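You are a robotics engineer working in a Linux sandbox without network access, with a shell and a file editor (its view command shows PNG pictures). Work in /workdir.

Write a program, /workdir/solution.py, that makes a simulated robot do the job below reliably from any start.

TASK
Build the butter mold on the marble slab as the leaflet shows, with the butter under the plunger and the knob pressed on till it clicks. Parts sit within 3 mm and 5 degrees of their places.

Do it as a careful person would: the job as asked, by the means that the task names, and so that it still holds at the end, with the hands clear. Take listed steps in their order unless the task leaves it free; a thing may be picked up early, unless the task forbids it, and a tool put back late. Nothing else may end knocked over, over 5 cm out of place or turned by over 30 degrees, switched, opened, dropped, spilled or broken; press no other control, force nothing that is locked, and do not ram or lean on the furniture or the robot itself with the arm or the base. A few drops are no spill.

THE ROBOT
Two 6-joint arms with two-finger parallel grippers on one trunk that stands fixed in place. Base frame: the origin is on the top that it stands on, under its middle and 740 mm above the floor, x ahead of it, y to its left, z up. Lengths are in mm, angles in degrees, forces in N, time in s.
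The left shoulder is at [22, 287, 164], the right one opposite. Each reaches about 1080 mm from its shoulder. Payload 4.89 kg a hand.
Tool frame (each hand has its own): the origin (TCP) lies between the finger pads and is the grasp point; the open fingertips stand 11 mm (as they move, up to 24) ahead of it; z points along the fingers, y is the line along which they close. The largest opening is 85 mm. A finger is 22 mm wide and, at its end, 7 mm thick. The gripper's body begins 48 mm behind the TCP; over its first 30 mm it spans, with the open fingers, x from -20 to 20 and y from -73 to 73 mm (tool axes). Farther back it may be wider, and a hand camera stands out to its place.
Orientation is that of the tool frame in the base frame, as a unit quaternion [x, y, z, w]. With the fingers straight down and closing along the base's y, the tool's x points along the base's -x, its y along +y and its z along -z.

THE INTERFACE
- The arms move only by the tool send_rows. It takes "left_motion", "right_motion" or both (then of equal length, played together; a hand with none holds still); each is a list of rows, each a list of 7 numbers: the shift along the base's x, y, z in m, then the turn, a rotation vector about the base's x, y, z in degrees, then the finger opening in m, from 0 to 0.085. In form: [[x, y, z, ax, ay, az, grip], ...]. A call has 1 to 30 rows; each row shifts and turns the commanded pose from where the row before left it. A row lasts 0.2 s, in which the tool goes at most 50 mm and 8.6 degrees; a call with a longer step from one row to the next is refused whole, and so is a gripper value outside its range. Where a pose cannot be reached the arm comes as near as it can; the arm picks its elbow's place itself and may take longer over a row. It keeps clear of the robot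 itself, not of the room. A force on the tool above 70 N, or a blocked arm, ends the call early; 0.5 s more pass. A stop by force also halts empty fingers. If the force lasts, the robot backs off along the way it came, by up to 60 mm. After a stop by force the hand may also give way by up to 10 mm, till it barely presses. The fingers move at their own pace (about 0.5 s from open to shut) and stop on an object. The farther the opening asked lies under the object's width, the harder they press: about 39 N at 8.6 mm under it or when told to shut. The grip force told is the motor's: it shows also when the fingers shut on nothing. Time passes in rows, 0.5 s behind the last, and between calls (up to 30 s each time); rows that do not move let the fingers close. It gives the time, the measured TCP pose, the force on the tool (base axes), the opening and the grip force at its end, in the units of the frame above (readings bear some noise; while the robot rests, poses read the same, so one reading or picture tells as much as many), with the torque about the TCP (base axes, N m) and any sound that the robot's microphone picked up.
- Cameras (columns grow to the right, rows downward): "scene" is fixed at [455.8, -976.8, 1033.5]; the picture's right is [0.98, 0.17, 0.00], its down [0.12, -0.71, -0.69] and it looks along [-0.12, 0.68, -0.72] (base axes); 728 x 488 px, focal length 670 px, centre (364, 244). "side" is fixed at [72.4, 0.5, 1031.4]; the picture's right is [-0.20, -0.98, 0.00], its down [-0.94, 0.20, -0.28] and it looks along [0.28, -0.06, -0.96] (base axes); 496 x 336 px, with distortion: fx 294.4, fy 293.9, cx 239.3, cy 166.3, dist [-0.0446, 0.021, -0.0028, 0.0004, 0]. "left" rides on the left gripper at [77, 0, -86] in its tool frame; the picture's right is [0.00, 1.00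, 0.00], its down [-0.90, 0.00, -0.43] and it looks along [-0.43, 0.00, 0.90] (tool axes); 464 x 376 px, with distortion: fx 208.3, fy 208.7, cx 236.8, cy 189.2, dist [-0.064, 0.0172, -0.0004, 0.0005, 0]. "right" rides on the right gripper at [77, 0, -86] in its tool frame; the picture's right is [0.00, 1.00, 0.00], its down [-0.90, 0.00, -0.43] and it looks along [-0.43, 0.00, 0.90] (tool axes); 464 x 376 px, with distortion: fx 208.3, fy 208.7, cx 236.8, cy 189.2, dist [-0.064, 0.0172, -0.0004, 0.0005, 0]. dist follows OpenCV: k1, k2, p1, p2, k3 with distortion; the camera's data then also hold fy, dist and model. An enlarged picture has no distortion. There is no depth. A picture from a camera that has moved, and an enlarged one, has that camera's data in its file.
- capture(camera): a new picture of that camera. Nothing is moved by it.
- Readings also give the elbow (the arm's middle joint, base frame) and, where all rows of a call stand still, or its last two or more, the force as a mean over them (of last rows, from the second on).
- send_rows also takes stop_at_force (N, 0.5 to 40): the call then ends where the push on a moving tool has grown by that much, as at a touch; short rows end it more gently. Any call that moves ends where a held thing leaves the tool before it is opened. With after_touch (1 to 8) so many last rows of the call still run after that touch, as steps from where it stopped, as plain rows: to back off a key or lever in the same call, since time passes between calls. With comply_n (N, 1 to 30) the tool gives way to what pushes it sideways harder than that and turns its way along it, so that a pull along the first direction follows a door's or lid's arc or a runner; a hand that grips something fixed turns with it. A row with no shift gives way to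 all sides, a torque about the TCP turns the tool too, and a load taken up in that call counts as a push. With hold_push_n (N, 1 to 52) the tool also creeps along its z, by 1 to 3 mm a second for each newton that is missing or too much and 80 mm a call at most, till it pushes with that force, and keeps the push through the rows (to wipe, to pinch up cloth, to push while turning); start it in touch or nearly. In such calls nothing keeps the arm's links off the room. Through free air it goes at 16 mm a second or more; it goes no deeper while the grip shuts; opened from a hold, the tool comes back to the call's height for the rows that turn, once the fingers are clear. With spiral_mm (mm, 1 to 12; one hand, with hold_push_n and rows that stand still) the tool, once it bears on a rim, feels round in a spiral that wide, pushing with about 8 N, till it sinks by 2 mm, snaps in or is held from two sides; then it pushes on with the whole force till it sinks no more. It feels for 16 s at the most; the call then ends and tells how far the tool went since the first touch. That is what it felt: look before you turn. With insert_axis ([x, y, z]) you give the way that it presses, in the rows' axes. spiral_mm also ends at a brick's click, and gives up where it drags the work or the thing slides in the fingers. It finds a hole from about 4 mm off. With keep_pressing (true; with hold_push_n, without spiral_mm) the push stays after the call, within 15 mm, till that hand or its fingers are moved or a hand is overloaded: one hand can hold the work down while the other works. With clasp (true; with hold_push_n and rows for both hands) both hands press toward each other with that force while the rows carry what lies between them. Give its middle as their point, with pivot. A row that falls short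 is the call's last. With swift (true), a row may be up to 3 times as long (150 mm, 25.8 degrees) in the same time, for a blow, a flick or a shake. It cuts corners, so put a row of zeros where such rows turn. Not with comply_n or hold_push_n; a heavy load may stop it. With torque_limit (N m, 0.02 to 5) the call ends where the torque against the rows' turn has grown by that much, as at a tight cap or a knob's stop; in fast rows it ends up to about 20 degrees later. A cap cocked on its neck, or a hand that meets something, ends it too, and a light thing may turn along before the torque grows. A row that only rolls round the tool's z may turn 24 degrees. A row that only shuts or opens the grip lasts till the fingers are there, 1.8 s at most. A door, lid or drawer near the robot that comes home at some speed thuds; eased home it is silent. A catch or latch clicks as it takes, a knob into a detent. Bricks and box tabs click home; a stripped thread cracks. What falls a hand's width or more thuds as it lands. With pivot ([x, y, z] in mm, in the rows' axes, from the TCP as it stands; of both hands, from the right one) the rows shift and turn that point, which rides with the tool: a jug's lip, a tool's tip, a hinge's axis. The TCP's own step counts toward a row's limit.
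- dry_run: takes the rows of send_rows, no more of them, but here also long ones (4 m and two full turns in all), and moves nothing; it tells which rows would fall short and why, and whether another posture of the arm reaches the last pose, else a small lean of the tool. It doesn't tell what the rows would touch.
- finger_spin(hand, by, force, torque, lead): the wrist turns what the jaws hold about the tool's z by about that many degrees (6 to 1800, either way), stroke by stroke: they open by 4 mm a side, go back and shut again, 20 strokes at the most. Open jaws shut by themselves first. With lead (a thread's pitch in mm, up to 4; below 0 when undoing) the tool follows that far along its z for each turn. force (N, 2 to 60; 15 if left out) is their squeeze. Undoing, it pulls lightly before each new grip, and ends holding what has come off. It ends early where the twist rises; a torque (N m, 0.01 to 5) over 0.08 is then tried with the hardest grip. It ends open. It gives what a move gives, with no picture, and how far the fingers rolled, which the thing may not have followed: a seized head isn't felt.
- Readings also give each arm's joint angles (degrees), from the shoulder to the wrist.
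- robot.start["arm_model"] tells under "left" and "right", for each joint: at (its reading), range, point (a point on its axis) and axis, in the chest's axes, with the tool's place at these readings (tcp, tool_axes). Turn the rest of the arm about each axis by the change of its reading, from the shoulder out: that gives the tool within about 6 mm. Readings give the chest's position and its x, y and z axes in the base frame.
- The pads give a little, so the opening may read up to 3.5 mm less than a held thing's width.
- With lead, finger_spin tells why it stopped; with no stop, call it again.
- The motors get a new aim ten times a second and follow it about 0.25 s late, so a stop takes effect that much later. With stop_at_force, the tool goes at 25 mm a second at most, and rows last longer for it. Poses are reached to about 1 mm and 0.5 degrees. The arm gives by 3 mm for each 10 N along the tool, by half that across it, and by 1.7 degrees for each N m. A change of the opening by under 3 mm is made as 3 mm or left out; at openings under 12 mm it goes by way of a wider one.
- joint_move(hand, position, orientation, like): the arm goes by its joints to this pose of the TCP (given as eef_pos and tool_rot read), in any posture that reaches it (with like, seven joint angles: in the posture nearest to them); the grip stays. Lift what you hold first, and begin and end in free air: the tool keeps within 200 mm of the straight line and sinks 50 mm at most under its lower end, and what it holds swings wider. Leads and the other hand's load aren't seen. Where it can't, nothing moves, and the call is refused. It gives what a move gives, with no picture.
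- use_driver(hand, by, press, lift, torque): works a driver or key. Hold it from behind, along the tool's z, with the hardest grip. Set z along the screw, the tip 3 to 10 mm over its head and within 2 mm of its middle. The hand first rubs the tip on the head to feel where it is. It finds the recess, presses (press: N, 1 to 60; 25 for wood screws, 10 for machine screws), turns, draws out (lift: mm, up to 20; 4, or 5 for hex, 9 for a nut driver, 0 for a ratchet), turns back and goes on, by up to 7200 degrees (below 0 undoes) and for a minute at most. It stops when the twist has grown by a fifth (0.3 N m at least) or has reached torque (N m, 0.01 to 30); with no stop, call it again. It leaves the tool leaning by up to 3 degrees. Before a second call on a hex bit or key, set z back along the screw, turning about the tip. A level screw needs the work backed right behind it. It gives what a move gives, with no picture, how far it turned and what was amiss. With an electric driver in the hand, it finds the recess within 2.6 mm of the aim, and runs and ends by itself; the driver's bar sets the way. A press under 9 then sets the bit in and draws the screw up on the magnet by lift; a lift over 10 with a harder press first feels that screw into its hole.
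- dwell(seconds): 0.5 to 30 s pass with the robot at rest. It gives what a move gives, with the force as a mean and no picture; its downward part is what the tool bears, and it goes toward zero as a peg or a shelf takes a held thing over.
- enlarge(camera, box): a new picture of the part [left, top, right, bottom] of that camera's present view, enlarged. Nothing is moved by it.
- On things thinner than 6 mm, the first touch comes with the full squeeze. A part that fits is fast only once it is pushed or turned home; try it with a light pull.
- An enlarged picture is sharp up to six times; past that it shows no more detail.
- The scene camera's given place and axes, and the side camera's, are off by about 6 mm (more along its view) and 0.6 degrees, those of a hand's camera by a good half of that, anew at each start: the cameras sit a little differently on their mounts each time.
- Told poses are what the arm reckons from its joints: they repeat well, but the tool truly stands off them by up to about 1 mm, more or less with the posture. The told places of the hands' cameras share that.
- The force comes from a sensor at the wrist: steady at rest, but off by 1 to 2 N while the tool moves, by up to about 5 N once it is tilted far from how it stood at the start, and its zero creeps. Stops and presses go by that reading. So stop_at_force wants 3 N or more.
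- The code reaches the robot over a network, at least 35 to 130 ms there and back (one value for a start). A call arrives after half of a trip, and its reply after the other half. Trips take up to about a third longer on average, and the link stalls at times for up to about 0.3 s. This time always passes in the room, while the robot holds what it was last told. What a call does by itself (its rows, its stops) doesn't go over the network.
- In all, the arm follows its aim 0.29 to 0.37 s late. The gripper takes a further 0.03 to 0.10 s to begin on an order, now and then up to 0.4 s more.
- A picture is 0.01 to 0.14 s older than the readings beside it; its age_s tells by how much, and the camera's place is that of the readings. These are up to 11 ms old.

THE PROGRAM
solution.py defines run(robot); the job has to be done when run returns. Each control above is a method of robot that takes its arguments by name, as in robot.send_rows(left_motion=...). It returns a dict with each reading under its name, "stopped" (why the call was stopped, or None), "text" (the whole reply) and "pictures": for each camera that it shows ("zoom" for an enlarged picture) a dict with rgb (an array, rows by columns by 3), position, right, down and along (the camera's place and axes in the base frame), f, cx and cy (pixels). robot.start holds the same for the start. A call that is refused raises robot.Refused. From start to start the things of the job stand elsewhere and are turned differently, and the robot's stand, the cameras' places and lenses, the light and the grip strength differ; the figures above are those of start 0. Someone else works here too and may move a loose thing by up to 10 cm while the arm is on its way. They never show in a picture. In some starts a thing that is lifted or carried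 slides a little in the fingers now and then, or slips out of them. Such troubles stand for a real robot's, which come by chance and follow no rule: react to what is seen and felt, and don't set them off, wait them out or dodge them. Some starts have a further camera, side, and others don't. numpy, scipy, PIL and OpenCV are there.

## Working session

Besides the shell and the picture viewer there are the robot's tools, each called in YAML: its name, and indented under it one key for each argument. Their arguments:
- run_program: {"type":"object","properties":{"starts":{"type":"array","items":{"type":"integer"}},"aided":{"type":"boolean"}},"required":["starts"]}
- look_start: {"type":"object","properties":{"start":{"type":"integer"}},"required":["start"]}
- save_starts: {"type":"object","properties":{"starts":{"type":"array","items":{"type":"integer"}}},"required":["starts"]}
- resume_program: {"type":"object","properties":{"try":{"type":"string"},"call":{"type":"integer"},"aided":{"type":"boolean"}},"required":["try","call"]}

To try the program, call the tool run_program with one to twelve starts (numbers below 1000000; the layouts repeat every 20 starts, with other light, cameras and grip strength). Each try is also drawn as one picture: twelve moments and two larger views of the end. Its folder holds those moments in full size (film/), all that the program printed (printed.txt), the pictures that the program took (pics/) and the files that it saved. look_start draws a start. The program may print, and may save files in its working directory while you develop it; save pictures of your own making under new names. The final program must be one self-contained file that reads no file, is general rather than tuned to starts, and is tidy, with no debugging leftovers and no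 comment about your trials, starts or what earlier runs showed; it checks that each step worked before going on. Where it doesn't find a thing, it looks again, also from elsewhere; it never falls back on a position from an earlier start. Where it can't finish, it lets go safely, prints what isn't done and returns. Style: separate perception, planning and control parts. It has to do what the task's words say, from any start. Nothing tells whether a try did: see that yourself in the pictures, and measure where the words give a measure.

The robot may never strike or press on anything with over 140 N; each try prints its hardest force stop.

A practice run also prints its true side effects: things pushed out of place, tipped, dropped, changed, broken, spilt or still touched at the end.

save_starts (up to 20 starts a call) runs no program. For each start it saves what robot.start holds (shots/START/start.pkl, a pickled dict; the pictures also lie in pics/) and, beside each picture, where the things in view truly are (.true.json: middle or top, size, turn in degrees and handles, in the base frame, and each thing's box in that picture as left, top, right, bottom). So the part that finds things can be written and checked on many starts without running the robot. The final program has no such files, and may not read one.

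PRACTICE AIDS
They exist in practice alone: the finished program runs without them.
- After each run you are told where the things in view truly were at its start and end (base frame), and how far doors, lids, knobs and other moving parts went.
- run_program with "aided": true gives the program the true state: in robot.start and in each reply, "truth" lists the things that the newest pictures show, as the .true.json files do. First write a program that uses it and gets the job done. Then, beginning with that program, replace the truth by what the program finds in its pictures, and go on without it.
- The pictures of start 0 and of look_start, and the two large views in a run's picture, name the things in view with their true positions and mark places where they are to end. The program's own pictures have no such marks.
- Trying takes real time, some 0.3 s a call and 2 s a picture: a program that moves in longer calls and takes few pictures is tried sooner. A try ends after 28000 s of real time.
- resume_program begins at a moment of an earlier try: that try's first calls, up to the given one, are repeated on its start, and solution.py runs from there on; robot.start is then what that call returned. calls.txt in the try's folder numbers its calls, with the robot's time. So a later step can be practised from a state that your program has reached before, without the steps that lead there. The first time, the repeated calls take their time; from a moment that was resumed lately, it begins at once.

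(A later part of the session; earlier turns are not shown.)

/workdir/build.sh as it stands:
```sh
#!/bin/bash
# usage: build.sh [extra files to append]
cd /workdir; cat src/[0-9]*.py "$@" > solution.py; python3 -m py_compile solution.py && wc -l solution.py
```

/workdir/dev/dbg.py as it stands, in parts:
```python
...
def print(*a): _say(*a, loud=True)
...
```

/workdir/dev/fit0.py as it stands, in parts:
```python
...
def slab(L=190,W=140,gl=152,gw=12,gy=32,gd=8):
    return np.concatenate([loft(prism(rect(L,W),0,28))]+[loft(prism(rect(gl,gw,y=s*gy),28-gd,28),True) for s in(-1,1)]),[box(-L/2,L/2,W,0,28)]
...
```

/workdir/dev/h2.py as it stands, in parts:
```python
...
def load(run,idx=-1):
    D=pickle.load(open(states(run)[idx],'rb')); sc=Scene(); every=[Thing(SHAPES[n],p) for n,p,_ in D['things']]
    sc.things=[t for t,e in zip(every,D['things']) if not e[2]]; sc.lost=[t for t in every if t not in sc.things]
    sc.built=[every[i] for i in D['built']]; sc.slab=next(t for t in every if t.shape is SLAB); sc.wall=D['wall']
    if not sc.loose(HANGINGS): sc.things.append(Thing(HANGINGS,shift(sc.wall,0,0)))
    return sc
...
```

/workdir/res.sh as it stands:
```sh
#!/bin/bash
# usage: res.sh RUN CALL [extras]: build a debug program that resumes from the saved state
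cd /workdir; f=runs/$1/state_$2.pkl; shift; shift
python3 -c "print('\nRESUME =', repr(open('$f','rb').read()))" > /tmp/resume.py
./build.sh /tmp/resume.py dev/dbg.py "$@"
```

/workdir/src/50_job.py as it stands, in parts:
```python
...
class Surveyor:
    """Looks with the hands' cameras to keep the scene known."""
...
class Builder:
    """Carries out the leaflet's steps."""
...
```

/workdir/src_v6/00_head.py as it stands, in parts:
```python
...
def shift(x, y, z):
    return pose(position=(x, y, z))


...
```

resume_program:
  try: "047_start1403"
  call: 158

```text
start 1403: the program ran to its end; ended at 795 s after 191 calls; force stops 0; side effects: none; picture: runs/049_start1403/film.png
truly, at the start (base frame, mm): marble slab middle [315.0, 25.0, 14.0], turned -78.0 degrees; long mold board middle [417.0, 270.0, 38.0], turned -101.0 degrees; short mold board middle [364.0, 280.0, 42.0], turned -101.0 degrees; long mold board middle [311.0, 290.0, 38.0], turned -101.0 degrees; short mold board middle [258.0, 300.0, 42.0], turned -101.0 degrees; cold butter block middle [392.0, -166.0, 23.0], turned -78.0 degrees; butter plunger middle [365.0, -339.0, 42.0], turned 140.0 degrees; mold yoke middle [204.0, -284.0, 16.0], turned -33.0 degrees; plunger knob middle [234.0, -145.0, 26.0], turned -14.0 degrees; butter mold leaflet middle [591.0, -28.0, 133.0], turned -90.0 degrees; green rack board middle [337.0, 285.0, 10.0], turned -101.0 degrees; green parts board middle [335.0, -234.0, 9.0], turned -78.0 degrees; ball of twine middle [626.0, 560.0, 35.0], turned -160.0 degrees
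truly, at the end (base frame, mm): marble slab middle [313.0, 26.0, 14.0], turned -79.0 degrees; long mold board middle [281.0, 20.0, 50.0], turned 101.0 degrees; short mold board middle [303.0, 75.0, 62.0], turned -169.0 degrees; long mold board middle [344.0, 32.0, 50.0], turned 101.0 degrees; short mold board middle [322.0, -24.0, 62.0], turned -169.0 degrees; cold butter block middle [314.0, 24.0, 43.0], turned -77.0 degrees; butter plunger middle [313.0, 26.0, 92.0], turned -79.0 degrees; mold yoke middle [313.0, 26.0, 86.0], turned -79.0 degrees; plunger knob middle [313.0, 26.0, 133.0], turned -4.0 degrees; green parts board middle [335.0, -234.0, 9.0], turned -78.0 degrees; green rack board middle [335.0, 286.0, 10.0], turned -101.0 degrees; butter mold leaflet middle [591.0, -28.0, 133.0], turned -90.0 degrees
[349   795] The butter mold is built.
[349   795] END built 8
```

```bash
cd /workdir && cat > dev/exp_noconfirm.py <<'EOF'
Surveyor.confirm_slab = lambda s, h: None
_init2 = Builder.__init__
def _new2(s, r):
    _init2(s, r); s.scene.slab.pose = shift(2, -1, 0) @ s.scene.slab.pose
Builder.__init__ = _new2
EOF
./res.sh 047_start1403 158 dev/exp_noconfirm.py
```

```text
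2453 solution.py
```

resume_program:
  try: "047_start1403"
  call: 158

```text
start 1403: the program ran to its end; ended at 829 s after 204 calls; force stops 0; side effects: none; picture: runs/050_start1403/film.png
truly, at the start (base frame, mm): marble slab middle [315.0, 25.0, 14.0], turned -78.0 degrees; long mold board middle [417.0, 270.0, 38.0], turned -101.0 degrees; short mold board middle [364.0, 280.0, 42.0], turned -101.0 degrees; long mold board middle [311.0, 290.0, 38.0], turned -101.0 degrees; short mold board middle [258.0, 300.0, 42.0], turned -101.0 degrees; cold butter block middle [392.0, -166.0, 23.0], turned -78.0 degrees; butter plunger middle [365.0, -339.0, 42.0], turned 140.0 degrees; mold yoke middle [204.0, -284.0, 16.0], turned -33.0 degrees; plunger knob middle [234.0, -145.0, 26.0], turned -14.0 degrees; butter mold leaflet middle [591.0, -28.0, 133.0], turned -90.0 degrees; green rack board middle [337.0, 285.0, 10.0], turned -101.0 degrees; green parts board middle [335.0, -234.0, 9.0], turned -78.0 degrees; ball of twine middle [626.0, 560.0, 35.0], turned -160.0 degrees
truly, at the end (base frame, mm): marble slab middle [313.0, 26.0, 14.0], turned -79.0 degrees; long mold board middle [281.0, 19.0, 50.0], turned 101.0 degrees; short mold board middle [303.0, 74.0, 62.0], turned -169.0 degrees; long mold board middle [344.0, 31.0, 50.0], turned 101.0 degrees; short mold board middle [322.0, -24.0, 62.0], turned -169.0 degrees; cold butter block middle [313.0, 23.0, 43.0], turned -81.0 degrees; butter plunger middle [313.0, 25.0, 92.0], turned -79.0 degrees; mold yoke middle [313.0, 25.0, 86.0], turned -79.0 degrees; plunger knob middle [313.0, 25.0, 133.0], turned -151.0 degrees; green parts board middle [335.0, -234.0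, 9.0], turned -78.0 degrees; green rack board middle [335.0, 286.0, 10.0], turned -101.0 degrees; butter mold leaflet middle [591.0, -28.0, 133.0], turned -90.0 degrees
[195   440] MOLD own views [312.44  25.49  14.  ] [100.7  -0.   -0. ]
[195   440] Trying again: the short board is not in its place yet.
[306   708] Trying again: the right hand was stopped on its way.
[306   708] Trying again: the knob slipped out of the fingers.
[362   829] The butter mold is built.
[362   829] END built 8
```

```bash
cd /workdir && for r in 048 049 050; do echo == $r; awk '/STATE 4 built/,/STATE 6 built/' runs/${r}_start1403/log.txt | cut -c1-190; done
```

```text
== 048
[194   414] STATE 4 built
[203   437]   fit butter 0.98 [ 391.7 -165.4   23.8] [101.7   0.2   0.2] # 25 0.6s locate
[203   437] plan_pick ('right', 'butter', array([ 392., -165.,   47.]), 'lean', 0, 'open', 68, '', 'handovers', 0, 'seat lean', 0) 0.3s
[204   440]   fingers right 68 gap 68.0 N 0.1
[206   446]   fit butter 0.96 [ 392.8 -165.1   23.8] [101.9   0.1  -0.1] # 26 0.1s confirm_unmoved
[207   450]   feel right free left [ 0.13 -1.27 -0.21] F [-0.2  0.2  0.4] 
[208   451]   fingers right 42.5 gap 44.9 N 10.2
[212   468]   fit slab 0.85 [312.4  25.7  14. ] [100.7  -0.   -0. ] # 27 0.2s confirm_slab
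[214   468]   measure butter 0.83 off [ -0.84  -0.39 107.19   0.99  -0.35   0.03] # 28 0.8s 
[215   472]   feel right free left [0.58 0.05 0.48] F [ 0.4  0.6 -0.7] 
[217   472]   measure butter 0.83 off [-0.04  1.04 55.16  0.5  -0.22  0.07] # 29 0.9s 
[218   474]   feel right free left [ 0.26 -0.5   0.12] F [ 0.3  0.7 -0.6] 
[219   478]   feel right free left [0.31 0.   0.51] F [ 0.8  0.1 -0.3] 
[220   479]   fingers right 68 gap 68.3 N 0.2
[223   481]   measure butter 0.91 off [ 0.67  1.67  0.   -0.   -0.    0.33] # 30 0.7s 
[228   496]   level butter [ 0.37  1.    0.   -0.   -0.    0.29] 
[228   496] STATE 5 built
[235   509]   fit plunger 0.90 [ 365.  -338.5   41.3] [139.7   0.1  -0. ] # 32 0.9s locate
[235   509] plan_pick ('right', 'plunger', array([ 365., -338.,   60.]), 'lean', 0, 'open', 36, '', 'handovers', 0, 'seat lean', 0) 0.3s
[236   513]   fingers right 36 gap 36.0 N 0.1
[238   517]   fit plunger 0.86 [ 365.1 -339.1   41.9] [139.8   0.1  -0. ] # 33 0.1s confirm_unmoved
[239   521]   feel right free left [ 0.42 -1.38 -0.34] F [0.2 0.  0.5] 
[240   522]   fingers right 6 gap 15.8 N 37.4
[245   542]   fit slab 0.69 [312.4  25.7  14. ] [100.7  -0.   -0. ] # 34 0.5s confirm_slab
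[245   542]   fit slab 0.65 [313.2  26.1  14. ] [100.6  -0.   -0. ] # 35 1.4s locate
[247   542]   measure plunger 0.82 off [-2.16 -0.81 78.23 -0.34 -0.14  0.49] # 36 1.1s 
[248   549]   feel right free left [0.03 0.28 1.16] F [0.6 0.1 0.2] 
[250   549]   measure plunger 0.82 off [ 0.6  -0.04 24.8   0.13 -0.22  0.02] # 37 1.2s 
[251   551]   feel right free left [-0.01 -0.56  0.19] F [ 0.5  0.2 -0.5] 
[252   556]   feel right stop left [-0.61 -0.15 -2.11] F [-0.3  0.7  2. ] 
[253   557]   fingers right 36 gap 36.3 N 0.1
[256   559]   measure plunger 0.88 off [-0.22  0.84  0.61 -0.04 -0.11  0.56] # 38 1.2s 
[256   559] STATE 6 built
== 049
[187   416] STATE 4 built
[196   438]   fit butter 0.98 [ 391.7 -165.4   23.7] [101.8   0.2   0.3] # 6 0.7s locate
[196   438] plan_pick ('right', 'butter', array([ 392., -165.,   47.]), 'lean', 0, 'open', 68, '', 'handovers', 0, 'seat lean', 0) 0.3s
[197   441]   fingers right 68 gap 68.0 N 0.1
[199   447]   fit butter 0.96 [ 393.  -165.1   23.8] [101.9   0.    0.1] # 7 0.1s confirm_unmoved
[200   450]   feel right free left [-0.   -0.31 -0.87] F [0.4 0.7 0. ] 
[201   452]   fingers right 42.5 gap 44.9 N 9.5
[206   470]   measure butter 0.79 off [  0.39   0.47 104.95  -1.3   -0.71   0.19] # 8 0.9s 
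[207   473]   feel right free left [ 0.35 -1.25 -0.07] F [ 0.5 -0.3 -0.1] 
[209   473]   measure butter 0.83 off [ 0.83 -0.26 55.96 -1.03  0.35  0.16] # 9 0.9s 
[210   475]   feel right free left [ 0.19 -1.02 -0.67] F [-0.2  0.7 -1.1] 
[211   479]   feel right free left [ 0.06 -0.82 -0.5 ] F [ 0.2  0.8 -0.8] 
[212   480]   fingers right 68 gap 68.3 N 0.0
[215   482]   measure butter 0.67 off [ 1.24 -0.1   0.    0.    0.    2.02] # 10 1.7s 
[220   499]   level butter [1.83 1.19 0.   0.   0.   2.14] 
[222   505]   fingers right 20 gap 20.1 N 0.1
[224   511]   feel right free left [-0.15 -0.39 -0.18] F [ 0.6  0.  -0.3] 
[225   513]   feel right stop left [-0.35 -0.89 -7.28] F [ 1.1 -0.4  0.9] 
[227   516]   feel right free left [ 0.65 -0.44 -0.4 ] F [-0.6  1.4  2.7] 
[229   518] DRAG butter [314.65  25.71  43.  ] 1 [ 1.55 -1.54 -0.  ]
[233   527]   level butter [ 1.64  0.72  0.    0.    0.   -0.86] 
[235   533]   fingers right 20 gap 20.1 N 0.1
[237   539]   feel right free left [-0.56  0.52 -0.88] F [0.7 0.4 0.6] 
[238   541]   feel right stop left [-0.86  0.22 -6.28] F [0.7 0.4 2.4] 
[240   544]   feel right free left [-0.04 -0.25 -1.  ] F [-0.1  1.9  3.1] 
[242   547] DRAG butter [315.34  25.52  43.  ] 1 [ 1.06 -1.45 -0.  ]
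[246   556]   level butter [ 0.25 -0.    0.    0.    0.   -0.6 ] 
[246   556] STATE 5 built
[253   570]   fit plunger 0.90 [ 365.2 -338.4   41.7] [139.7   0.1  -0. ] # 14 0.8s locate
[253   570] plan_pick ('right', 'plunger', array([ 365., -338.,   61.]), 'lean', 0, 'open', 36, '', 'handovers', 0, 'seat lean', 0) 0.3s
[254   573]   fingers right 36 gap 36.3 N 0.1
[256   577]   fit plunger 0.90 [ 365.2 -339.1   42. ] [139.7   0.2  -0. ] # 15 0.1s confirm_unmoved
[257   581]   feel right free left [ 0.13 -0.19  0.75] F [0.4 0.7 0.7] 
[258   582]   fingers right 6 gap 15.8 N 41.0
[264   602]   measure plunger 0.81 off [-1.07  0.38 78.12 -0.32 -0.2  -0.36] # 16 1.1s 
[265   606]   feel right free left [-0.   -0.82  0.77] F [-0.1  0.   0.4] 
[267   606]   measure plunger 0.85 off [-0.31  0.71 25.54  0.15 -0.37  0.29] # 17 1.1s 
[268   608]   feel right free left [ 0.22 -0.41  0.26] F [0.3 0.3 0. ] 
[269   610]   feel right stop left [  0.18  -0.23 -22.14] F [ 0.5  0.8 -0.7] 
[270   612]   ease right [312.9  25.5 111.4] F [ 0.8  0.2 -0.6] 
[271   613]   feel right stop left [ 0.   -0.2  -3.14] F [-0.2  0.3  1.3] 
[272   614]   fingers right 36 gap 36.3 N 0.1
[275   616]   measure plunger 0.85 off [-0.48  0.13  0.64  0.08 -0.18  0.39] # 18 1.2s 
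[275   616] STATE 6 built
== 050
[202   458] STATE 4 built
[209   475]   fit butter 0.98 [ 391.8 -165.2   23.8] [101.9  -0.1   0.2] # 8 0.7s locate
[209   475] plan_pick ('right', 'butter', array([ 392., -165.,   47.]), 'lean', 0, 'open', 68, '', 'handovers', 0, 'seat lean', 0) 0.3s
[210   478]   fingers right 68 gap 68.0 N 0.2
[212   484]   fit butter 0.96 [ 392.9 -164.9   23.9] [101.9   0.    0. ] # 9 0.1s confirm_unmoved
[213   488]   feel right free left [-0.51 -1.02 -0.44] F [0.5 0.5 0. ] 
[214   489]   fingers right 42.5 gap 44.9 N 10.1
[219   506]   measure butter 0.86 off [ -1.64  -0.76 103.69   1.38  -0.1    0.31] # 10 1.0s 
[220   510]   feel right free left [-0.25  0.73  0.18] F [ 0.4  0.7 -0.4] 
[222   510]   measure butter 0.83 off [-0.99  0.16 56.01  0.34  0.13 -0.29] # 11 1.0s 
[223   512]   feel right free left [-0.35 -0.25 -0.01] F [-0.3  0.9 -1. ] 
[224   516]   feel right free left [-0.18  0.    0.32] F [ 0.   0.5 -0.9] 
[225   517]   fingers right 68 gap 68.3 N 0.1
[228   519]   measure butter 0.87 off [-1.5   0.39  0.   -0.    0.   -1.37] # 12 0.9s 
[233   534]   level butter [-0.75 -0.23  0.   -0.    0.   -1.36] 
[233   534] STATE 5 built
[240   548]   fit plunger 0.89 [ 365.  -338.5   41.6] [139.7   0.1   0. ] # 14 0.9s locate
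[240   548] plan_pick ('right', 'plunger', array([ 365., -339.,   61.]), 'lean', 0, 'open', 36, '', 'handovers', 0, 'seat lean', 0) 0.3s
[241   551]   fingers right 36 gap 36.0 N 0.0
[243   555]   fit plunger 0.89 [ 365.3 -339.1   42. ] [139.8   0.1  -0. ] # 15 0.1s confirm_unmoved
[244   559]   feel right free left [ 0.23  0.3  -0.06] F [-0.4  1.4  0.9] 
[245   560]   fingers right 6 gap 15.8 N 37.8
[251   580]   measure plunger 0.85 off [-0.4  -1.09 78.78 -0.19  0.07  0.43] # 16 1.1s 
[252   584]   feel right free left [-0.23 -0.52  0.32] F [ 0.5  1.1 -0.5] 
[254   584]   measure plunger 0.88 off [-0.39  0.32 25.46 -0.27 -0.11 -0.03] # 17 1.1s 
[255   586]   feel right free left [-0.48 -0.57  0.54] F [ 0.4  0.9 -0.2] 
[256   590]   feel right stop left [-0.38 -0.26 -2.46] F [-0.2  0.2 -0.1] 
[257   592]   fingers right 36 gap 36.3 N 0.0
[260   594]   measure plunger 0.86 off [-0.09  0.46  0.54 -0.05 -0.14  0.69] # 18 1.1s 
[260   594] STATE 6 built
```

```bash
cd /workdir && ls runs/050_start1403/ | head -40; python3 - <<'EOF'
import pickle,numpy as np,cv2,glob
ims=[]
for r in ('048','050'):
    f=sorted(glob.glob(f'runs/{r}_start1403/level_*.pkl'))[0]
    d=pickle.load(open(f,'rb'))
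    ims.append(cv2.resize(np.clip(d['rgb'].astype(np.float32)*1.3,0,255).astype(np.uint8),None,fx=1.7,fy=1.7)[...,::-1])
cv2.imwrite('/tmp/lv.png',np.hstack(ims))
EOF
```

```text
calls.txt
film
film.png
level_13.pkl
log.txt
o001_fit_short_board.jpg
o002_fit_short_board.jpg
o003_m_short_board.jpg
o004_m_short_board.jpg
o005_m_short_board.jpg
o006_fit_slab.jpg
o007_fit_short_board.jpg
o008_fit_butter.jpg
o009_fit_butter.jpg
o010_m_butter.jpg
o011_m_butter.jpg
o012_m_butter.jpg
o013_level.jpg
o014_fit_plunger.jpg
o015_fit_plunger.jpg
o016_m_plunger.jpg
o017_m_plunger.jpg
o018_m_plunger.jpg
o019_fit_yoke.jpg
o020_fit_yoke.jpg
o021_m_yoke.jpg
o022_m_yoke.jpg
o023_m_yoke.jpg
o024_fit_knob.jpg
o025_fit_knob.jpg
o026_fit_knob.jpg
o027_fit_knob.jpg
o028_fit_knob.jpg
o029_fit_knob.jpg
o030_m_knob.jpg
o031_m_knob.jpg
o032_m_knob.jpg
o033_m_knob.jpg
o034_m_knob.jpg
pics
```

View /tmp/lv.png

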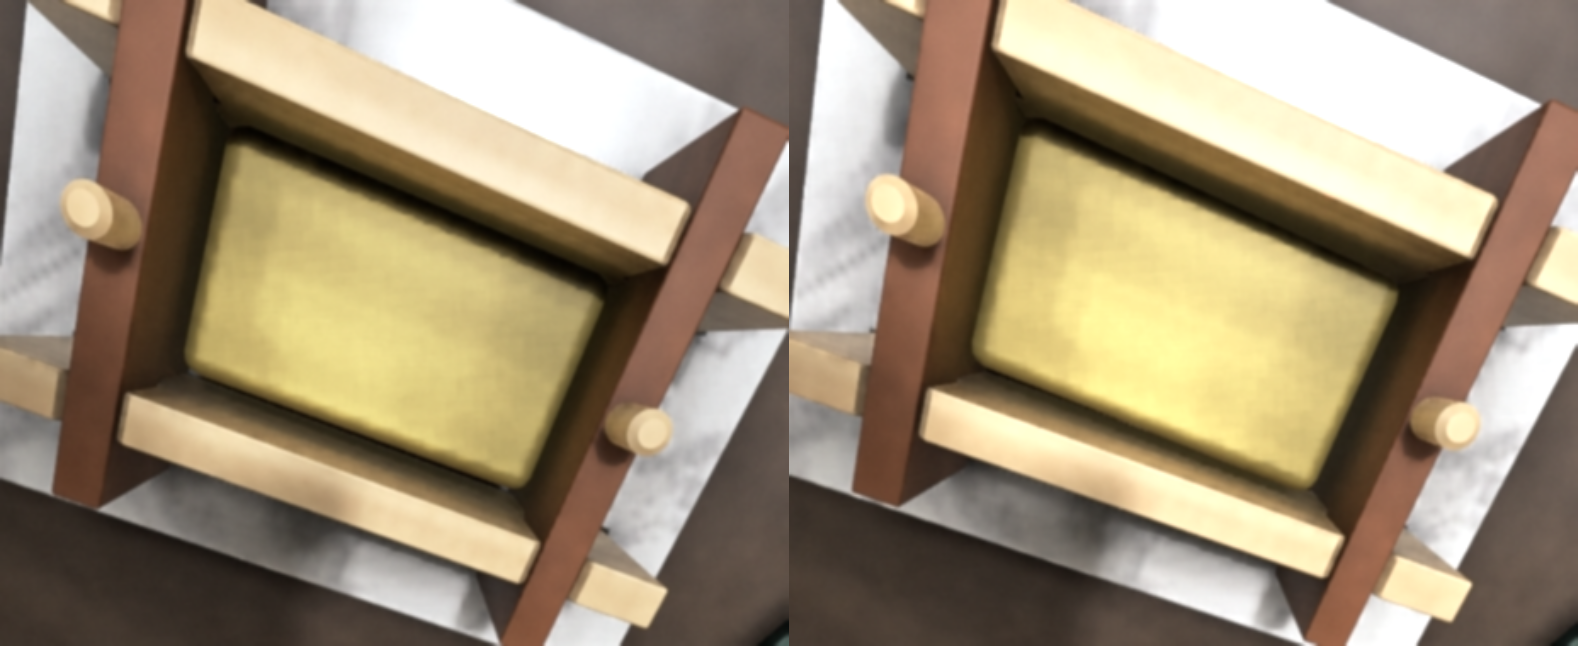

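```bash
cd /workdir && cat > solution.py <<'EOF'
def run(robot):
    for cam in ("right",):
        r = robot.capture(camera=cam)
        for t in r.get("truth") or []:
            if any(w in t["name"] for w in ("butter block", "slab", "mold board")):
                print(t["name"], t.get("centre"), t.get("turn"), [k for k in t])
EOF
grep -c . runs/050_start1403/calls.txt; sed -n '228,236p' runs/050_start1403/calls.txt | cut -c1-150
```

```text
362
228 519.1 s enlarge
229 523.8 s send_rows
230 525.0 s send_rows
231 529.9 s send_rows
232 533.6 s send_rows
233 533.7 s enlarge
234 537.9 s send_rows
235 538.0 s enlarge
236 538.2 s enlarge
```

resume_program:
  try: "050_start1403"
  call: 233
  aided: true

```text
start 1403: the program ran to its end; ended at 518 s after 1 calls; force stops 0; side effects: none; picture: runs/051_start1403/film.png
truly, at the start (base frame, mm): marble slab middle [315.0, 25.0, 14.0], turned -78.0 degrees; long mold board middle [417.0, 270.0, 38.0], turned -101.0 degrees; short mold board middle [364.0, 280.0, 42.0], turned -101.0 degrees; long mold board middle [311.0, 290.0, 38.0], turned -101.0 degrees; short mold board middle [258.0, 300.0, 42.0], turned -101.0 degrees; cold butter block middle [392.0, -166.0, 23.0], turned -78.0 degrees; butter plunger middle [365.0, -339.0, 42.0], turned 140.0 degrees; mold yoke middle [204.0, -284.0, 16.0], turned -33.0 degrees; plunger knob middle [234.0, -145.0, 26.0], turned -14.0 degrees; butter mold leaflet middle [591.0, -28.0, 133.0], turned -90.0 degrees; green rack board middle [337.0, 285.0, 10.0], turned -101.0 degrees; green parts board middle [335.0, -234.0, 9.0], turned -78.0 degrees; ball of twine middle [626.0, 560.0, 35.0], turned -160.0 degrees
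truly, at the end (base frame, mm): marble slab middle [313.0, 26.0, 14.0], turned -79.0 degrees; long mold board middle [281.0, 20.0, 50.0], turned 101.0 degrees; short mold board middle [303.0, 74.0, 62.0], turned -169.0 degrees; long mold board middle [344.0, 31.0, 50.0], turned 101.0 degrees; short mold board middle [215.0, 299.0, 15.0], turned -109.0 degrees; cold butter block middle [392.0, -166.0, 23.0], turned -78.0 degrees; butter plunger middle [365.0, -339.0, 42.0], turned 140.0 degrees; mold yoke middle [204.0, -284.0, 16.0], turned -33.0 degrees; plunger knob middle [234.0, -145.0, 26.0], turned -14.0 degrees; butter mold leaflet middle [591.0, -28.0, 133.0], turned -90.0 degrees; green rack board middle [335.0, 286.0, 10.0], turned -101.0 degrees; green parts board middle [335.0, -234.0, 9.0], turned -78.0 degrees
marble slab [313.0, 26.0, 14.0] None ['name', 'centre', 'size', 'yaw', 'tilt', 'foot_top_z']
long mold board [281.0, 20.0, 50.0] None ['name', 'centre', 'size', 'yaw', 'tilt', 'foot_top_z']
short mold board [303.0, 74.0, 62.0] None ['name', 'centre', 'size', 'yaw', 'tilt', 'foot_top_z']
long mold board [344.0, 31.0, 50.0] None ['name', 'centre', 'size', 'yaw', 'tilt', 'foot_top_z']
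short mold board [215.0, 299.0, 15.0] None ['name', 'centre', 'size', 'yaw', 'tilt', 'foot_top_z']
cold butter block [392.0, -166.0, 23.0] None ['name', 'centre', 'size', 'yaw', 'tilt', 'foot_top_z']
```

```bash
cd /workdir && ./build.sh dev/dbg.py
```

```text
2446 solution.py
```

run_program:
  starts: [3012,3113,3214,3315,3416,3517,3618,3719,3803,3917,4004,4102]

```text
start 3012: the program ran to its end; ended at 737 s after 322 calls; force stops 0; side effects: none; picture: runs/052_start3012/film.png
truly, at the start (base frame, mm): marble slab middle [264.0, 76.0, 14.0], turned -85.0 degrees; long mold board middle [389.0, 303.0, 38.0], turned -91.0 degrees; short mold board middle [335.0, 304.0, 42.0], turned -91.0 degrees; long mold board middle [281.0, 305.0, 38.0], turned -91.0 degrees; short mold board middle [227.0, 307.0, 42.0], turned -91.0 degrees; cold butter block middle [370.0, -120.0, 23.0], turned -86.0 degrees; butter plunger middle [386.0, -273.0, 42.0], turned 152.0 degrees; mold yoke middle [202.0, -262.0, 14.0], turned -159.0 degrees; plunger knob middle [247.0, -99.0, 26.0], turned 55.0 degrees; butter mold leaflet middle [546.0, 85.0, 133.0], turned -89.0 degrees; ball of twine middle [576.0, 610.0, 35.0], turned -160.0 degrees; green rack board middle [308.0, 305.0, 10.0], turned -91.0 degrees; green parts board middle [304.0, -179.0, 9.0], turned -86.0 degrees
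truly, at the end (base frame, mm): marble slab middle [264.0, 76.0, 14.0], turned -85.0 degrees; long mold board middle [232.0, 74.0, 50.0], turned 94.0 degrees; short mold board middle [260.0, 126.0, 62.0], turned -176.0 degrees; long mold board middle [296.0, 79.0, 50.0], turned 94.0 degrees; short mold board middle [268.0, 26.0, 62.0], turned 4.0 degrees; cold butter block middle [264.0, 77.0, 43.0], turned -86.0 degrees; butter plunger middle [265.0, 77.0, 92.0], turned -85.0 degrees; mold yoke middle [265.0, 76.0, 86.0], turned -86.0 degrees; plunger knob middle [265.0, 77.0, 133.0], turned 70.0 degrees; green rack board middle [307.0, 305.0, 10.0], turned -91.0 degrees; green parts board middle [304.0, -179.0, 9.0], turned -86.0 degrees; butter mold leaflet middle [546.0, 85.0, 133.0], turned -89.0 degrees
[322   737] The butter mold is built.
[322   737] END built 8

start 3113: the program ran to its end; ended at 889 s after 387 calls; force stops 0; side effects: none; picture: runs/052_start3113/film.png
truly, at the start (base frame, mm): marble slab middle [257.0, 45.0, 14.0], turned -77.0 degrees; long mold board middle [359.0, 347.0, 38.0], turned -85.0 degrees; short mold board middle [305.0, 343.0, 42.0], turned -85.0 degrees; long mold board middle [251.0, 338.0, 38.0], turned -85.0 degrees; short mold board middle [197.0, 334.0, 42.0], turned -85.0 degrees; cold butter block middle [401.0, -247.0, 23.0], turned 157.0 degrees; butter plunger middle [297.0, -320.0, 40.0], turned -76.0 degrees; mold yoke middle [136.0, -188.0, 11.0], turned 146.0 degrees; plunger knob middle [304.0, -189.0, 26.0], turned 29.0 degrees; butter mold leaflet middle [540.0, 35.0, 133.0], turned -93.0 degrees; green rack board middle [278.0, 341.0, 10.0], turned -85.0 degrees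; ball of twine middle [576.0, 610.0, 35.0], turned -160.0 degrees; green parts board middle [296.0, -195.0, 9.0], turned -90.0 degrees
truly, at the end (base frame, mm): marble slab middle [257.0, 45.0, 14.0], turned -77.0 degrees; long mold board middle [226.0, 38.0, 50.0], turned 103.0 degrees; short mold board middle [245.0, 94.0, 62.0], turned -167.0 degrees; long mold board middle [288.0, 52.0, 50.0], turned -77.0 degrees; short mold board middle [268.0, -4.0, 62.0], turned 13.0 degrees; cold butter block middle [256.0, 44.0, 43.0], turned -79.0 degrees; butter plunger middle [257.0, 45.0, 92.0], turned -77.0 degrees; mold yoke middle [257.0, 44.0, 86.0], turned 103.0 degrees; plunger knob middle [257.0, 45.0, 133.0], turned 70.0 degrees; green rack board middle [276.0, 340.0, 10.0], turned -85.0 degrees; green parts board middle [296.0, -195.0, 9.0], turned -90.0 degrees
[103   194] Trying again: the left hand was stopped on its way.
[103   194] Trying again: the long board slipped out of the fingers.
[155   303] Trying again: the short board has slid in the fingers.
[193   395] Trying again: the short board is not to be seen in the fingers.
[198   421] Trying again: the short board is not to be seen in the fingers.
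[203   445] Trying again: the short board is not to be seen in the fingers.
[208   465] Trying again: the short board has slid in the fingers.
[214   498] Trying again: the part had to be laid down again.
[387   889] The butter mold is built.
[387   889] END built 8

start 3214: the program ran to its end; ended at 758 s after 343 calls; force stops 0; side effects: none; picture: runs/052_start3214/film.png
truly, at the start (base frame, mm): marble slab middle [265.0, 81.0, 14.0], turned -92.0 degrees; long mold board middle [371.0, 334.0, 38.0], turned -96.0 degrees; short mold board middle [317.0, 340.0, 42.0], turned -96.0 degrees; long mold board middle [263.0, 345.0, 38.0], turned -96.0 degrees; short mold board middle [209.0, 351.0, 42.0], turned -96.0 degrees; cold butter block middle [358.0, -147.0, 23.0], turned -86.0 degrees; butter plunger middle [371.0, -259.0, 42.0], turned -127.0 degrees; mold yoke middle [152.0, -200.0, 11.0], turned -110.0 degrees; plunger knob middle [248.0, -81.0, 18.0], turned -30.0 degrees; butter mold leaflet middle [541.0, 21.0, 133.0], turned -92.0 degrees; ball of twine middle [576.0, 610.0, 35.0], turned -160.0 degrees; green rack board middle [290.0, 342.0, 10.0], turned -96.0 degrees; green parts board middle [292.0, -206.0, 9.0], turned -86.0 degrees
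truly, at the end (base frame, mm): marble slab middle [265.0, 81.0, 14.0], turned -92.0 degrees; long mold board middle [233.0, 83.0, 50.0], turned 88.0 degrees; short mold board middle [267.0, 131.0, 62.0], turned 177.0 degrees; long mold board middle [297.0, 80.0, 50.0], turned 88.0 degrees; short mold board middle [262.0, 32.0, 62.0], turned 177.0 degrees; cold butter block middle [263.0, 82.0, 43.0], turned -93.0 degrees; butter plunger middle [265.0, 82.0, 92.0], turned -93.0 degrees; mold yoke middle [265.0, 81.0, 86.0], turned -93.0 degrees; plunger knob middle [265.0, 82.0, 133.0], turned -6.0 degrees; green rack board middle [287.0, 343.0, 10.0], turned -96.0 degrees; green parts board middle [292.0, -206.0, 9.0], turned -86.0 degrees; butter mold leaflet middle [541.0, 21.0, 133.0], turned -92.0 degrees
[176   354] gone ['short board'] # 50
[343   758] The butter mold is built.
[343   758] END built 8

start 3315: the program ran to its end; ended at 793 s after 338 calls; force stops 0; side effects: none; picture: runs/052_start3315/film.png
truly, at the start (base frame, mm): marble slab middle [266.0, -35.0, 14.0], turned -101.0 degrees; long mold board middle [373.0, 220.0, 38.0], turned -87.0 degrees; short mold board middle [319.0, 217.0, 42.0], turned -87.0 degrees; long mold board middle [265.0, 214.0, 38.0], turned -87.0 degrees; short mold board middle [211.0, 211.0, 42.0], turned -87.0 degrees; cold butter block middle [366.0, -211.0, 23.0], turned 116.0 degrees; butter plunger middle [325.0, -372.0, 42.0], turned 179.0 degrees; mold yoke middle [189.0, -295.0, 22.0], turned 107.0 degrees; plunger knob middle [405.0, -329.0, 26.0], turned 12.0 degrees; butter mold leaflet middle [535.0, -27.0, 133.0], turned -88.0 degrees; green parts board middle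 [296.0, -295.0, 9.0], turned -90.0 degrees; notebook middle [531.0, -550.0, 7.0], turned -86.0 degrees
truly, at the end (base frame, mm): marble slab middle [266.0, -35.0, 14.0], turned -101.0 degrees; long mold board middle [234.0, -30.0, 50.0], turned -101.0 degrees; short mold board middle [275.0, 13.0, 62.0], turned -11.0 degrees; long mold board middle [297.0, -42.0, 50.0], turned -101.0 degrees; short mold board middle [256.0, -85.0, 62.0], turned -11.0 degrees; cold butter block middle [266.0, -36.0, 43.0], turned -99.0 degrees; butter plunger middle [265.0, -36.0, 92.0], turned -101.0 degrees; mold yoke middle [266.0, -36.0, 86.0], turned 79.0 degrees; plunger knob middle [265.0, -36.0, 133.0], turned 63.0 degrees; green parts board middle [296.0, -295.0, 9.0], turned -90.0 degrees; green rack board middle [291.0, 216.0, 10.0], turned -87.0 degrees; butter mold leaflet middle [535.0, -27.0, 133.0], turned -88.0 degrees
[338   793] The butter mold is built.
[338   793] END built 8

start 3416: the program ran to its end; ended at 797 s after 356 calls; force stops 0; side effects: none; picture: runs/052_start3416/film.png
truly, at the start (base frame, mm): marble slab middle [259.0, 39.0, 14.0], turned -97.0 degrees; long mold board middle [368.0, 365.0, 38.0], turned -78.0 degrees; short mold board middle [315.0, 353.0, 42.0], turned -78.0 degrees; long mold board middle [263.0, 342.0, 38.0], turned -78.0 degrees; short mold board middle [210.0, 330.0, 42.0], turned -78.0 degrees; cold butter block middle [380.0, -129.0, 23.0], turned 86.0 degrees; butter plunger middle [367.0, -314.0, 42.0], turned -77.0 degrees; mold yoke middle [171.0, -243.0, 19.0], turned 168.0 degrees; plunger knob middle [270.0, -169.0, 26.0], turned -136.0 degrees; butter mold leaflet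 middle [541.0, 64.0, 133.0], turned -89.0 degrees; green rack board middle [289.0, 348.0, 10.0], turned -78.0 degrees; green parts board middle [287.0, -220.0, 9.0], turned -83.0 degrees
truly, at the end (base frame, mm): marble slab middle [259.0, 39.0, 14.0], turned -97.0 degrees; long mold board middle [227.0, 43.0, 50.0], turned 83.0 degrees; short mold board middle [265.0, 89.0, 62.0], turned 173.0 degrees; long mold board middle [291.0, 35.0, 50.0], turned 83.0 degrees; short mold board middle [253.0, -11.0, 62.0], turned -7.0 degrees; cold butter block middle [259.0, 39.0, 43.0], turned 85.0 degrees; butter plunger middle [260.0, 40.0, 92.0], turned 83.0 degrees; mold yoke middle [260.0, 39.0, 86.0], turned -97.0 degrees; plunger knob middle [260.0, 40.0, 133.0], turned -112.0 degrees; green rack board middle [284.0, 346.0, 10.0], turned -78.0 degrees; green parts board middle [287.0, -220.0, 9.0], turned -83.0 degrees; butter mold leaflet middle [541.0, 64.0, 133.0], turned -89.0 degrees
[235   508] Trying again: the right hand was stopped on its way.
[235   508] Trying again: the plunger slipped out of the fingers.
[258   555] Trying again: the plunger has slid in the fingers.
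[296   652] Trying again: the yoke has slid in the fingers.
[356   797] The butter mold is built.
[356   797] END built 8

start 3517: the program ran to its end; ended at 859 s after 359 calls; force stops 0; side effects: none; picture: runs/052_start3517/film.png
truly, at the start (base frame, mm): marble slab middle [264.0, 74.0, 14.0], turned -103.0 degrees; long mold board middle [383.0, 309.0, 38.0], turned -97.0 degrees; short mold board middle [329.0, 316.0, 42.0], turned -97.0 degrees; long mold board middle [276.0, 322.0, 38.0], turned -97.0 degrees; short mold board middle [222.0, 328.0, 42.0], turned -97.0 degrees; cold butter block middle [379.0, -183.0, 23.0], turned -12.0 degrees; butter plunger middle [336.0, -283.0, 42.0], turned 157.0 degrees; mold yoke middle [192.0, -278.0, 12.0], turned -82.0 degrees; plunger knob middle [248.0, -51.0, 18.0], turned 138.0 degrees; butter mold leaflet middle [556.0, 108.0, 133.0], turned -89.0 degrees; green rack board middle [302.0, 319.0, 10.0], turned -97.0 degrees; green parts board middle [306.0, -215.0, 9.0], turned -84.0 degrees; ball of twine middle [576.0, 610.0, 35.0], turned -160.0 degrees; notebook middle [531.0, -450.0, 7.0], turned -86.0 degrees
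truly, at the end (base frame, mm): marble slab middle [264.0, 74.0, 14.0], turned -103.0 degrees; long mold board middle [233.0, 81.0, 50.0], turned 77.0 degrees; short mold board middle [275.0, 122.0, 62.0], turned 167.0 degrees; long mold board middle [296.0, 66.0, 50.0], turned 77.0 degrees; short mold board middle [253.0, 24.0, 62.0], turned -13.0 degrees; cold butter block middle [264.0, 73.0, 43.0], turned 78.0 degrees; butter plunger middle [265.0, 74.0, 92.0], turned -103.0 degrees; mold yoke middle [265.0, 73.0, 86.0], turned 77.0 degrees; plunger knob middle [265.0, 74.0, 133.0], turned -48.0 degrees; green rack board middle [303.0, 319.0, 10.0], turned -97.0 degrees; green parts board middle [306.0, -215.0, 9.0], turned -84.0 degrees; butter mold leaflet middle [556.0, 108.0, 133.0], turned -89.0 degrees
[205   476] Trying again: the butter has slid in the fingers.
[359   858] The butter mold is built.
[359   858] END built 8

start 3618: the program ran to its end; ended at 755 s after 351 calls; force stops 0; side effects: none; picture: runs/052_start3618/film.png
truly, at the start (base frame, mm): marble slab middle [339.0, 102.0, 14.0], turned -89.0 degrees; long mold board middle [440.0, 370.0, 38.0], turned -97.0 degrees; short mold board middle [386.0, 377.0, 42.0], turned -97.0 degrees; long mold board middle [333.0, 383.0, 38.0], turned -97.0 degrees; short mold board middle [279.0, 389.0, 42.0], turned -97.0 degrees; cold butter block middle [386.0, -93.0, 23.0], turned 35.0 degrees; butter plunger middle [443.0, -248.0, 42.0], turned 118.0 degrees; mold yoke middle [254.0, -261.0, 14.0], turned -64.0 degrees; plunger knob middle [260.0, -53.0, 26.0], turned -51.0 degrees; butter mold leaflet middle [602.0, 78.0, 133.0], turned -89.0 degrees; green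 parts board middle [341.0, -156.0, 9.0], turned -94.0 degrees; green rack board middle [359.0, 380.0, 10.0], turned -97.0 degrees; ball of twine middle [626.0, 660.0, 35.0], turned -160.0 degrees
truly, at the end (base frame, mm): marble slab middle [339.0, 102.0, 14.0], turned -89.0 degrees; long mold board middle [307.0, 101.0, 50.0], turned 91.0 degrees; short mold board middle [338.0, 152.0, 62.0], turned -179.0 degrees; long mold board middle [371.0, 102.0, 50.0], turned 91.0 degrees; short mold board middle [339.0, 52.0, 62.0], turned 1.0 degrees; cold butter block middle [339.0, 102.0, 43.0], turned -87.0 degrees; butter plunger middle [339.0, 103.0, 92.0], turned 91.0 degrees; mold yoke middle [339.0, 102.0, 86.0], turned 91.0 degrees; plunger knob middle [339.0, 103.0, 133.0], turned -53.0 degrees; green rack board middle [359.0, 380.0, 10.0], turned -97.0 degrees; green parts board middle [341.0, -156.0, 9.0], turned -94.0 degrees
[102   190] Trying again: the left hand was stopped on its way.
[102   190] Trying again: the long board slipped out of the fingers.
[213   439] Trying again: the fingers did not close on the butter.
[216   444] gone ['butter'] # 52
[351   754] The butter mold is built.
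[351   754] END built 8

start 3719: the program ran to its end; ended at 780 s after 357 calls; force stops 0; side effects: none; picture: runs/052_start3719/film.png
truly, at the start (base frame, mm): marble slab middle [265.0, 77.0, 14.0], turned -101.0 degrees; long mold board middle [377.0, 352.0, 38.0], turned -82.0 degrees; short mold board middle [324.0, 345.0, 42.0], turned -82.0 degrees; long mold board middle [270.0, 337.0, 38.0], turned -82.0 degrees; short mold board middle [217.0, 330.0, 42.0], turned -82.0 degrees; cold butter block middle [382.0, -133.0, 23.0], turned 85.0 degrees; butter plunger middle [384.0, -287.0, 42.0], turned 24.0 degrees; mold yoke middle [165.0, -240.0, 12.0], turned -109.0 degrees; plunger knob middle [182.0, -76.0, 18.0], turned 87.0 degrees; butter mold leaflet middle [543.0, 30.0, 133.0], turned -91.0 degrees; green rack board middle [297.0, 341.0, 10.0], turned -82.0 degrees; green parts board middle [292.0, -217.0, 9.0], turned -98.0 degrees; ball of twine middle [576.0, 610.0, 35.0], turned -160.0 degrees
truly, at the end (base frame, mm): marble slab middle [265.0, 77.0, 14.0], turned -101.0 degrees; long mold board middle [233.0, 83.0, 50.0], turned 79.0 degrees; short mold board middle [274.0, 126.0, 62.0], turned 169.0 degrees; long mold board middle [296.0, 70.0, 50.0], turned 79.0 degrees; short mold board middle [254.0, 27.0, 62.0], turned -11.0 degrees; cold butter block middle [264.0, 78.0, 43.0], turned 80.0 degrees; butter plunger middle [265.0, 77.0, 92.0], turned 79.0 degrees; mold yoke middle [265.0, 77.0, 86.0], turned 79.0 degrees; plunger knob middle [265.0, 77.0, 133.0], turned 92.0 degrees; green rack board middle [292.0, 340.0, 10.0], turned -82.0 degrees; green parts board middle [292.0, -217.0, 9.0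], turned -98.0 degrees
[357   780] The butter mold is built.
[357   780] END built 8

start 3803: the program ran to its end; ended at 769 s after 329 calls; force stops 0; side effects: none; picture: runs/052_start3803/film.png
truly, at the start (base frame, mm): marble slab middle [315.0, 25.0, 14.0], turned -78.0 degrees; long mold board middle [417.0, 270.0, 38.0], turned -101.0 degrees; short mold board middle [364.0, 280.0, 42.0], turned -101.0 degrees; long mold board middle [311.0, 290.0, 38.0], turned -101.0 degrees; short mold board middle [258.0, 300.0, 42.0], turned -101.0 degrees; cold butter block middle [392.0, -166.0, 23.0], turned -78.0 degrees; butter plunger middle [365.0, -339.0, 42.0], turned 140.0 degrees; mold yoke middle [204.0, -284.0, 16.0], turned -33.0 degrees; plunger knob middle [234.0, -145.0, 26.0], turned -14.0 degrees; butter mold leaflet middle [591.0, -28.0, 133.0], turned -90.0 degrees; ball of twine middle [626.0, 560.0, 35.0], turned -160.0 degrees; green parts board middle [335.0, -234.0, 9.0], turned -78.0 degrees; green rack board middle [337.0, 285.0, 10.0], turned -101.0 degrees; notebook middle [581.0, -500.0, 7.0], turned -86.0 degrees
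truly, at the end (base frame, mm): marble slab middle [315.0, 25.0, 14.0], turned -78.0 degrees; long mold board middle [283.0, 18.0, 50.0], turned 102.0 degrees; short mold board middle [304.0, 74.0, 62.0], turned -168.0 degrees; long mold board middle [346.0, 32.0, 50.0], turned 102.0 degrees; short mold board middle [325.0, -24.0, 62.0], turned -168.0 degrees; cold butter block middle [314.0, 25.0, 43.0], turned -79.0 degrees; butter plunger middle [316.0, 25.0, 92.0], turned -78.0 degrees; mold yoke middle [315.0, 25.0, 86.0], turned -78.0 degrees; plunger knob middle [316.0, 25.0, 133.0], turned -3.0 degrees; green parts board middle [335.0, -234.0, 9.0], turned -78.0 degrees; green rack board middle [337.0, 285.0, 10.0], turned -101.0 degrees; butter mold leaflet middle [591.0, -28.0, 133.0], turned -90.0 degrees
[329   768] The butter mold is built.
[329   768] END built 8

start 3917: the program ran to its end; ended at 771 s after 330 calls; force stops 0; side effects: none; picture: runs/052_start3917/film.png
truly, at the start (base frame, mm): marble slab middle [264.0, 74.0, 14.0], turned -103.0 degrees; long mold board middle [383.0, 309.0, 38.0], turned -97.0 degrees; short mold board middle [329.0, 316.0, 42.0], turned -97.0 degrees; long mold board middle [276.0, 322.0, 38.0], turned -97.0 degrees; short mold board middle [222.0, 328.0, 42.0], turned -97.0 degrees; cold butter block middle [379.0, -183.0, 23.0], turned -12.0 degrees; butter plunger middle [336.0, -283.0, 42.0], turned 157.0 degrees; mold yoke middle [192.0, -278.0, 12.0], turned -82.0 degrees; plunger knob middle [248.0, -51.0, 18.0], turned 138.0 degrees; butter mold leaflet middle [556.0, 108.0, 133.0], turned -89.0 degrees; green rack board middle [302.0, 319.0, 10.0], turned -97.0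 degrees; green parts board middle [306.0, -215.0, 9.0], turned -84.0 degrees; ball of twine middle [576.0, 610.0, 35.0], turned -160.0 degrees
truly, at the end (base frame, mm): marble slab middle [264.0, 74.0, 14.0], turned -103.0 degrees; long mold board middle [233.0, 81.0, 50.0], turned 77.0 degrees; short mold board middle [276.0, 122.0, 62.0], turned 167.0 degrees; long mold board middle [296.0, 66.0, 50.0], turned 77.0 degrees; short mold board middle [253.0, 25.0, 62.0], turned -13.0 degrees; cold butter block middle [263.0, 74.0, 43.0], turned 76.0 degrees; butter plunger middle [266.0, 74.0, 92.0], turned -103.0 degrees; mold yoke middle [265.0, 74.0, 86.0], turned 76.0 degrees; plunger knob middle [266.0, 74.0, 133.0], turned -47.0 degrees; green rack board middle [302.0, 319.0, 10.0], turned -97.0 degrees; green parts board middle [306.0, -215.0, 9.0], turned -84.0 degrees; butter mold leaflet middle [556.0, 108.0, 133.0], turned -89.0 degrees
[330   771] The butter mold is built.
[330   771] END built 8

start 4004: the program ran to its end; ended at 900 s after 380 calls; force stops 0; side effects: none; picture: runs/052_start4004/film.png
truly, at the start (base frame, mm): marble slab middle [259.0, 60.0, 14.0], turned -94.0 degrees; long mold board middle [368.0, 332.0, 38.0], turned -92.0 degrees; short mold board middle [314.0, 334.0, 42.0], turned -92.0 degrees; long mold board middle [260.0, 335.0, 38.0], turned -92.0 degrees; short mold board middle [206.0, 337.0, 42.0], turned -92.0 degrees; cold butter block middle [359.0, -193.0, 23.0], turned 56.0 degrees; butter plunger middle [394.0, -291.0, 42.0], turned -2.0 degrees; mold yoke middle [195.0, -170.0, 22.0], turned -13.0 degrees; plunger knob middle [257.0, -69.0, 17.0], turned -41.0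 degrees; butter mold leaflet middle [545.0, 30.0, 133.0], turned -86.0 degrees; ball of twine middle [576.0, 610.0, 35.0], turned -160.0 degrees; green rack board middle [287.0, 334.0, 10.0], turned -92.0 degrees; green parts board middle [303.0, -194.0, 9.0], turned -88.0 degrees
truly, at the end (base frame, mm): marble slab middle [259.0, 60.0, 14.0], turned -94.0 degrees; long mold board middle [226.0, 62.0, 50.0], turned -94.0 degrees; short mold board middle [262.0, 110.0, 62.0], turned 176.0 degrees; long mold board middle [290.0, 57.0, 50.0], turned -94.0 degrees; short mold board middle [255.0, 10.0, 62.0], turned -4.0 degrees; cold butter block middle [259.0, 59.0, 43.0], turned 83.0 degrees; butter plunger middle [258.0, 60.0, 92.0], turned 86.0 degrees; mold yoke middle [259.0, 60.0, 86.0], turned -94.0 degrees; plunger knob middle [258.0, 60.0, 133.0], turned -124.0 degrees; green rack board middle [286.0, 335.0, 10.0], turned -91.0 degrees; green parts board middle [303.0, -194.0, 9.0], turned -88.0 degrees
[ 95   180] Trying again: the left hand was stopped on its way.
[ 95   180] Trying again: the long board slipped out of the fingers.
[175   381] Trying again: the short board has slid in the fingers.
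[246   573] Trying again: the butter has slid in the fingers.
[380   900] The butter mold is built.
[380   900] END built 8

start 4102: the program ran to its end; ended at 882 s after 388 calls; force stops 0; side effects: none; picture: runs/052_start4102/film.png
truly, at the start (base frame, mm): marble slab middle [255.0, 94.0, 14.0], turned -89.0 degrees; long mold board middle [365.0, 310.0, 38.0], turned -96.0 degrees; short mold board middle [312.0, 316.0, 42.0], turned -96.0 degrees; long mold board middle [258.0, 321.0, 38.0], turned -96.0 degrees; short mold board middle [204.0, 327.0, 42.0], turned -96.0 degrees; cold butter block middle [343.0, -204.0, 23.0], turned -17.0 degrees; butter plunger middle [300.0, -295.0, 41.0], turned 103.0 degrees; mold yoke middle [173.0, -149.0, 24.0], turned 90.0 degrees; plunger knob middle [261.0, -143.0, 26.0], turned -154.0 degrees; butter mold leaflet middle [539.0, 111.0, 133.0], turned -87.0 degrees; green rack board middle [285.0, 318.0, 10.0], turned -96.0 degrees; ball of twine middle [576.0, 610.0, 35.0], turned -160.0 degrees
truly, at the end (base frame, mm): marble slab middle [255.0, 94.0, 14.0], turned -89.0 degrees; long mold board middle [223.0, 92.0, 50.0], turned 91.0 degrees; short mold board middle [254.0, 143.0, 62.0], turned -179.0 degrees; long mold board middle [287.0, 94.0, 50.0], turned 91.0 degrees; short mold board middle [257.0, 43.0, 62.0], turned 1.0 degrees; cold butter block middle [255.0, 91.0, 43.0], turned 90.0 degrees; butter plunger middle [257.0, 94.0, 92.0], turned 91.0 degrees; mold yoke middle [256.0, 93.0, 86.0], turned 92.0 degrees; plunger knob middle [257.0, 94.0, 133.0], turned -128.0 degrees; green rack board middle [287.0, 318.0, 10.0], turned -96.0 degrees; green parts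 board middle [267.0, -172.0, 9.0], turned -100.0 degrees; butter mold leaflet middle [539.0, 111.0, 133.0], turned -87.0 degrees
[189   402] Trying again: the left hand was stopped on its way.
[189   402] Trying again: the short board slipped out of the fingers.
[388   882] The butter mold is built.
[388   882] END built 8
```

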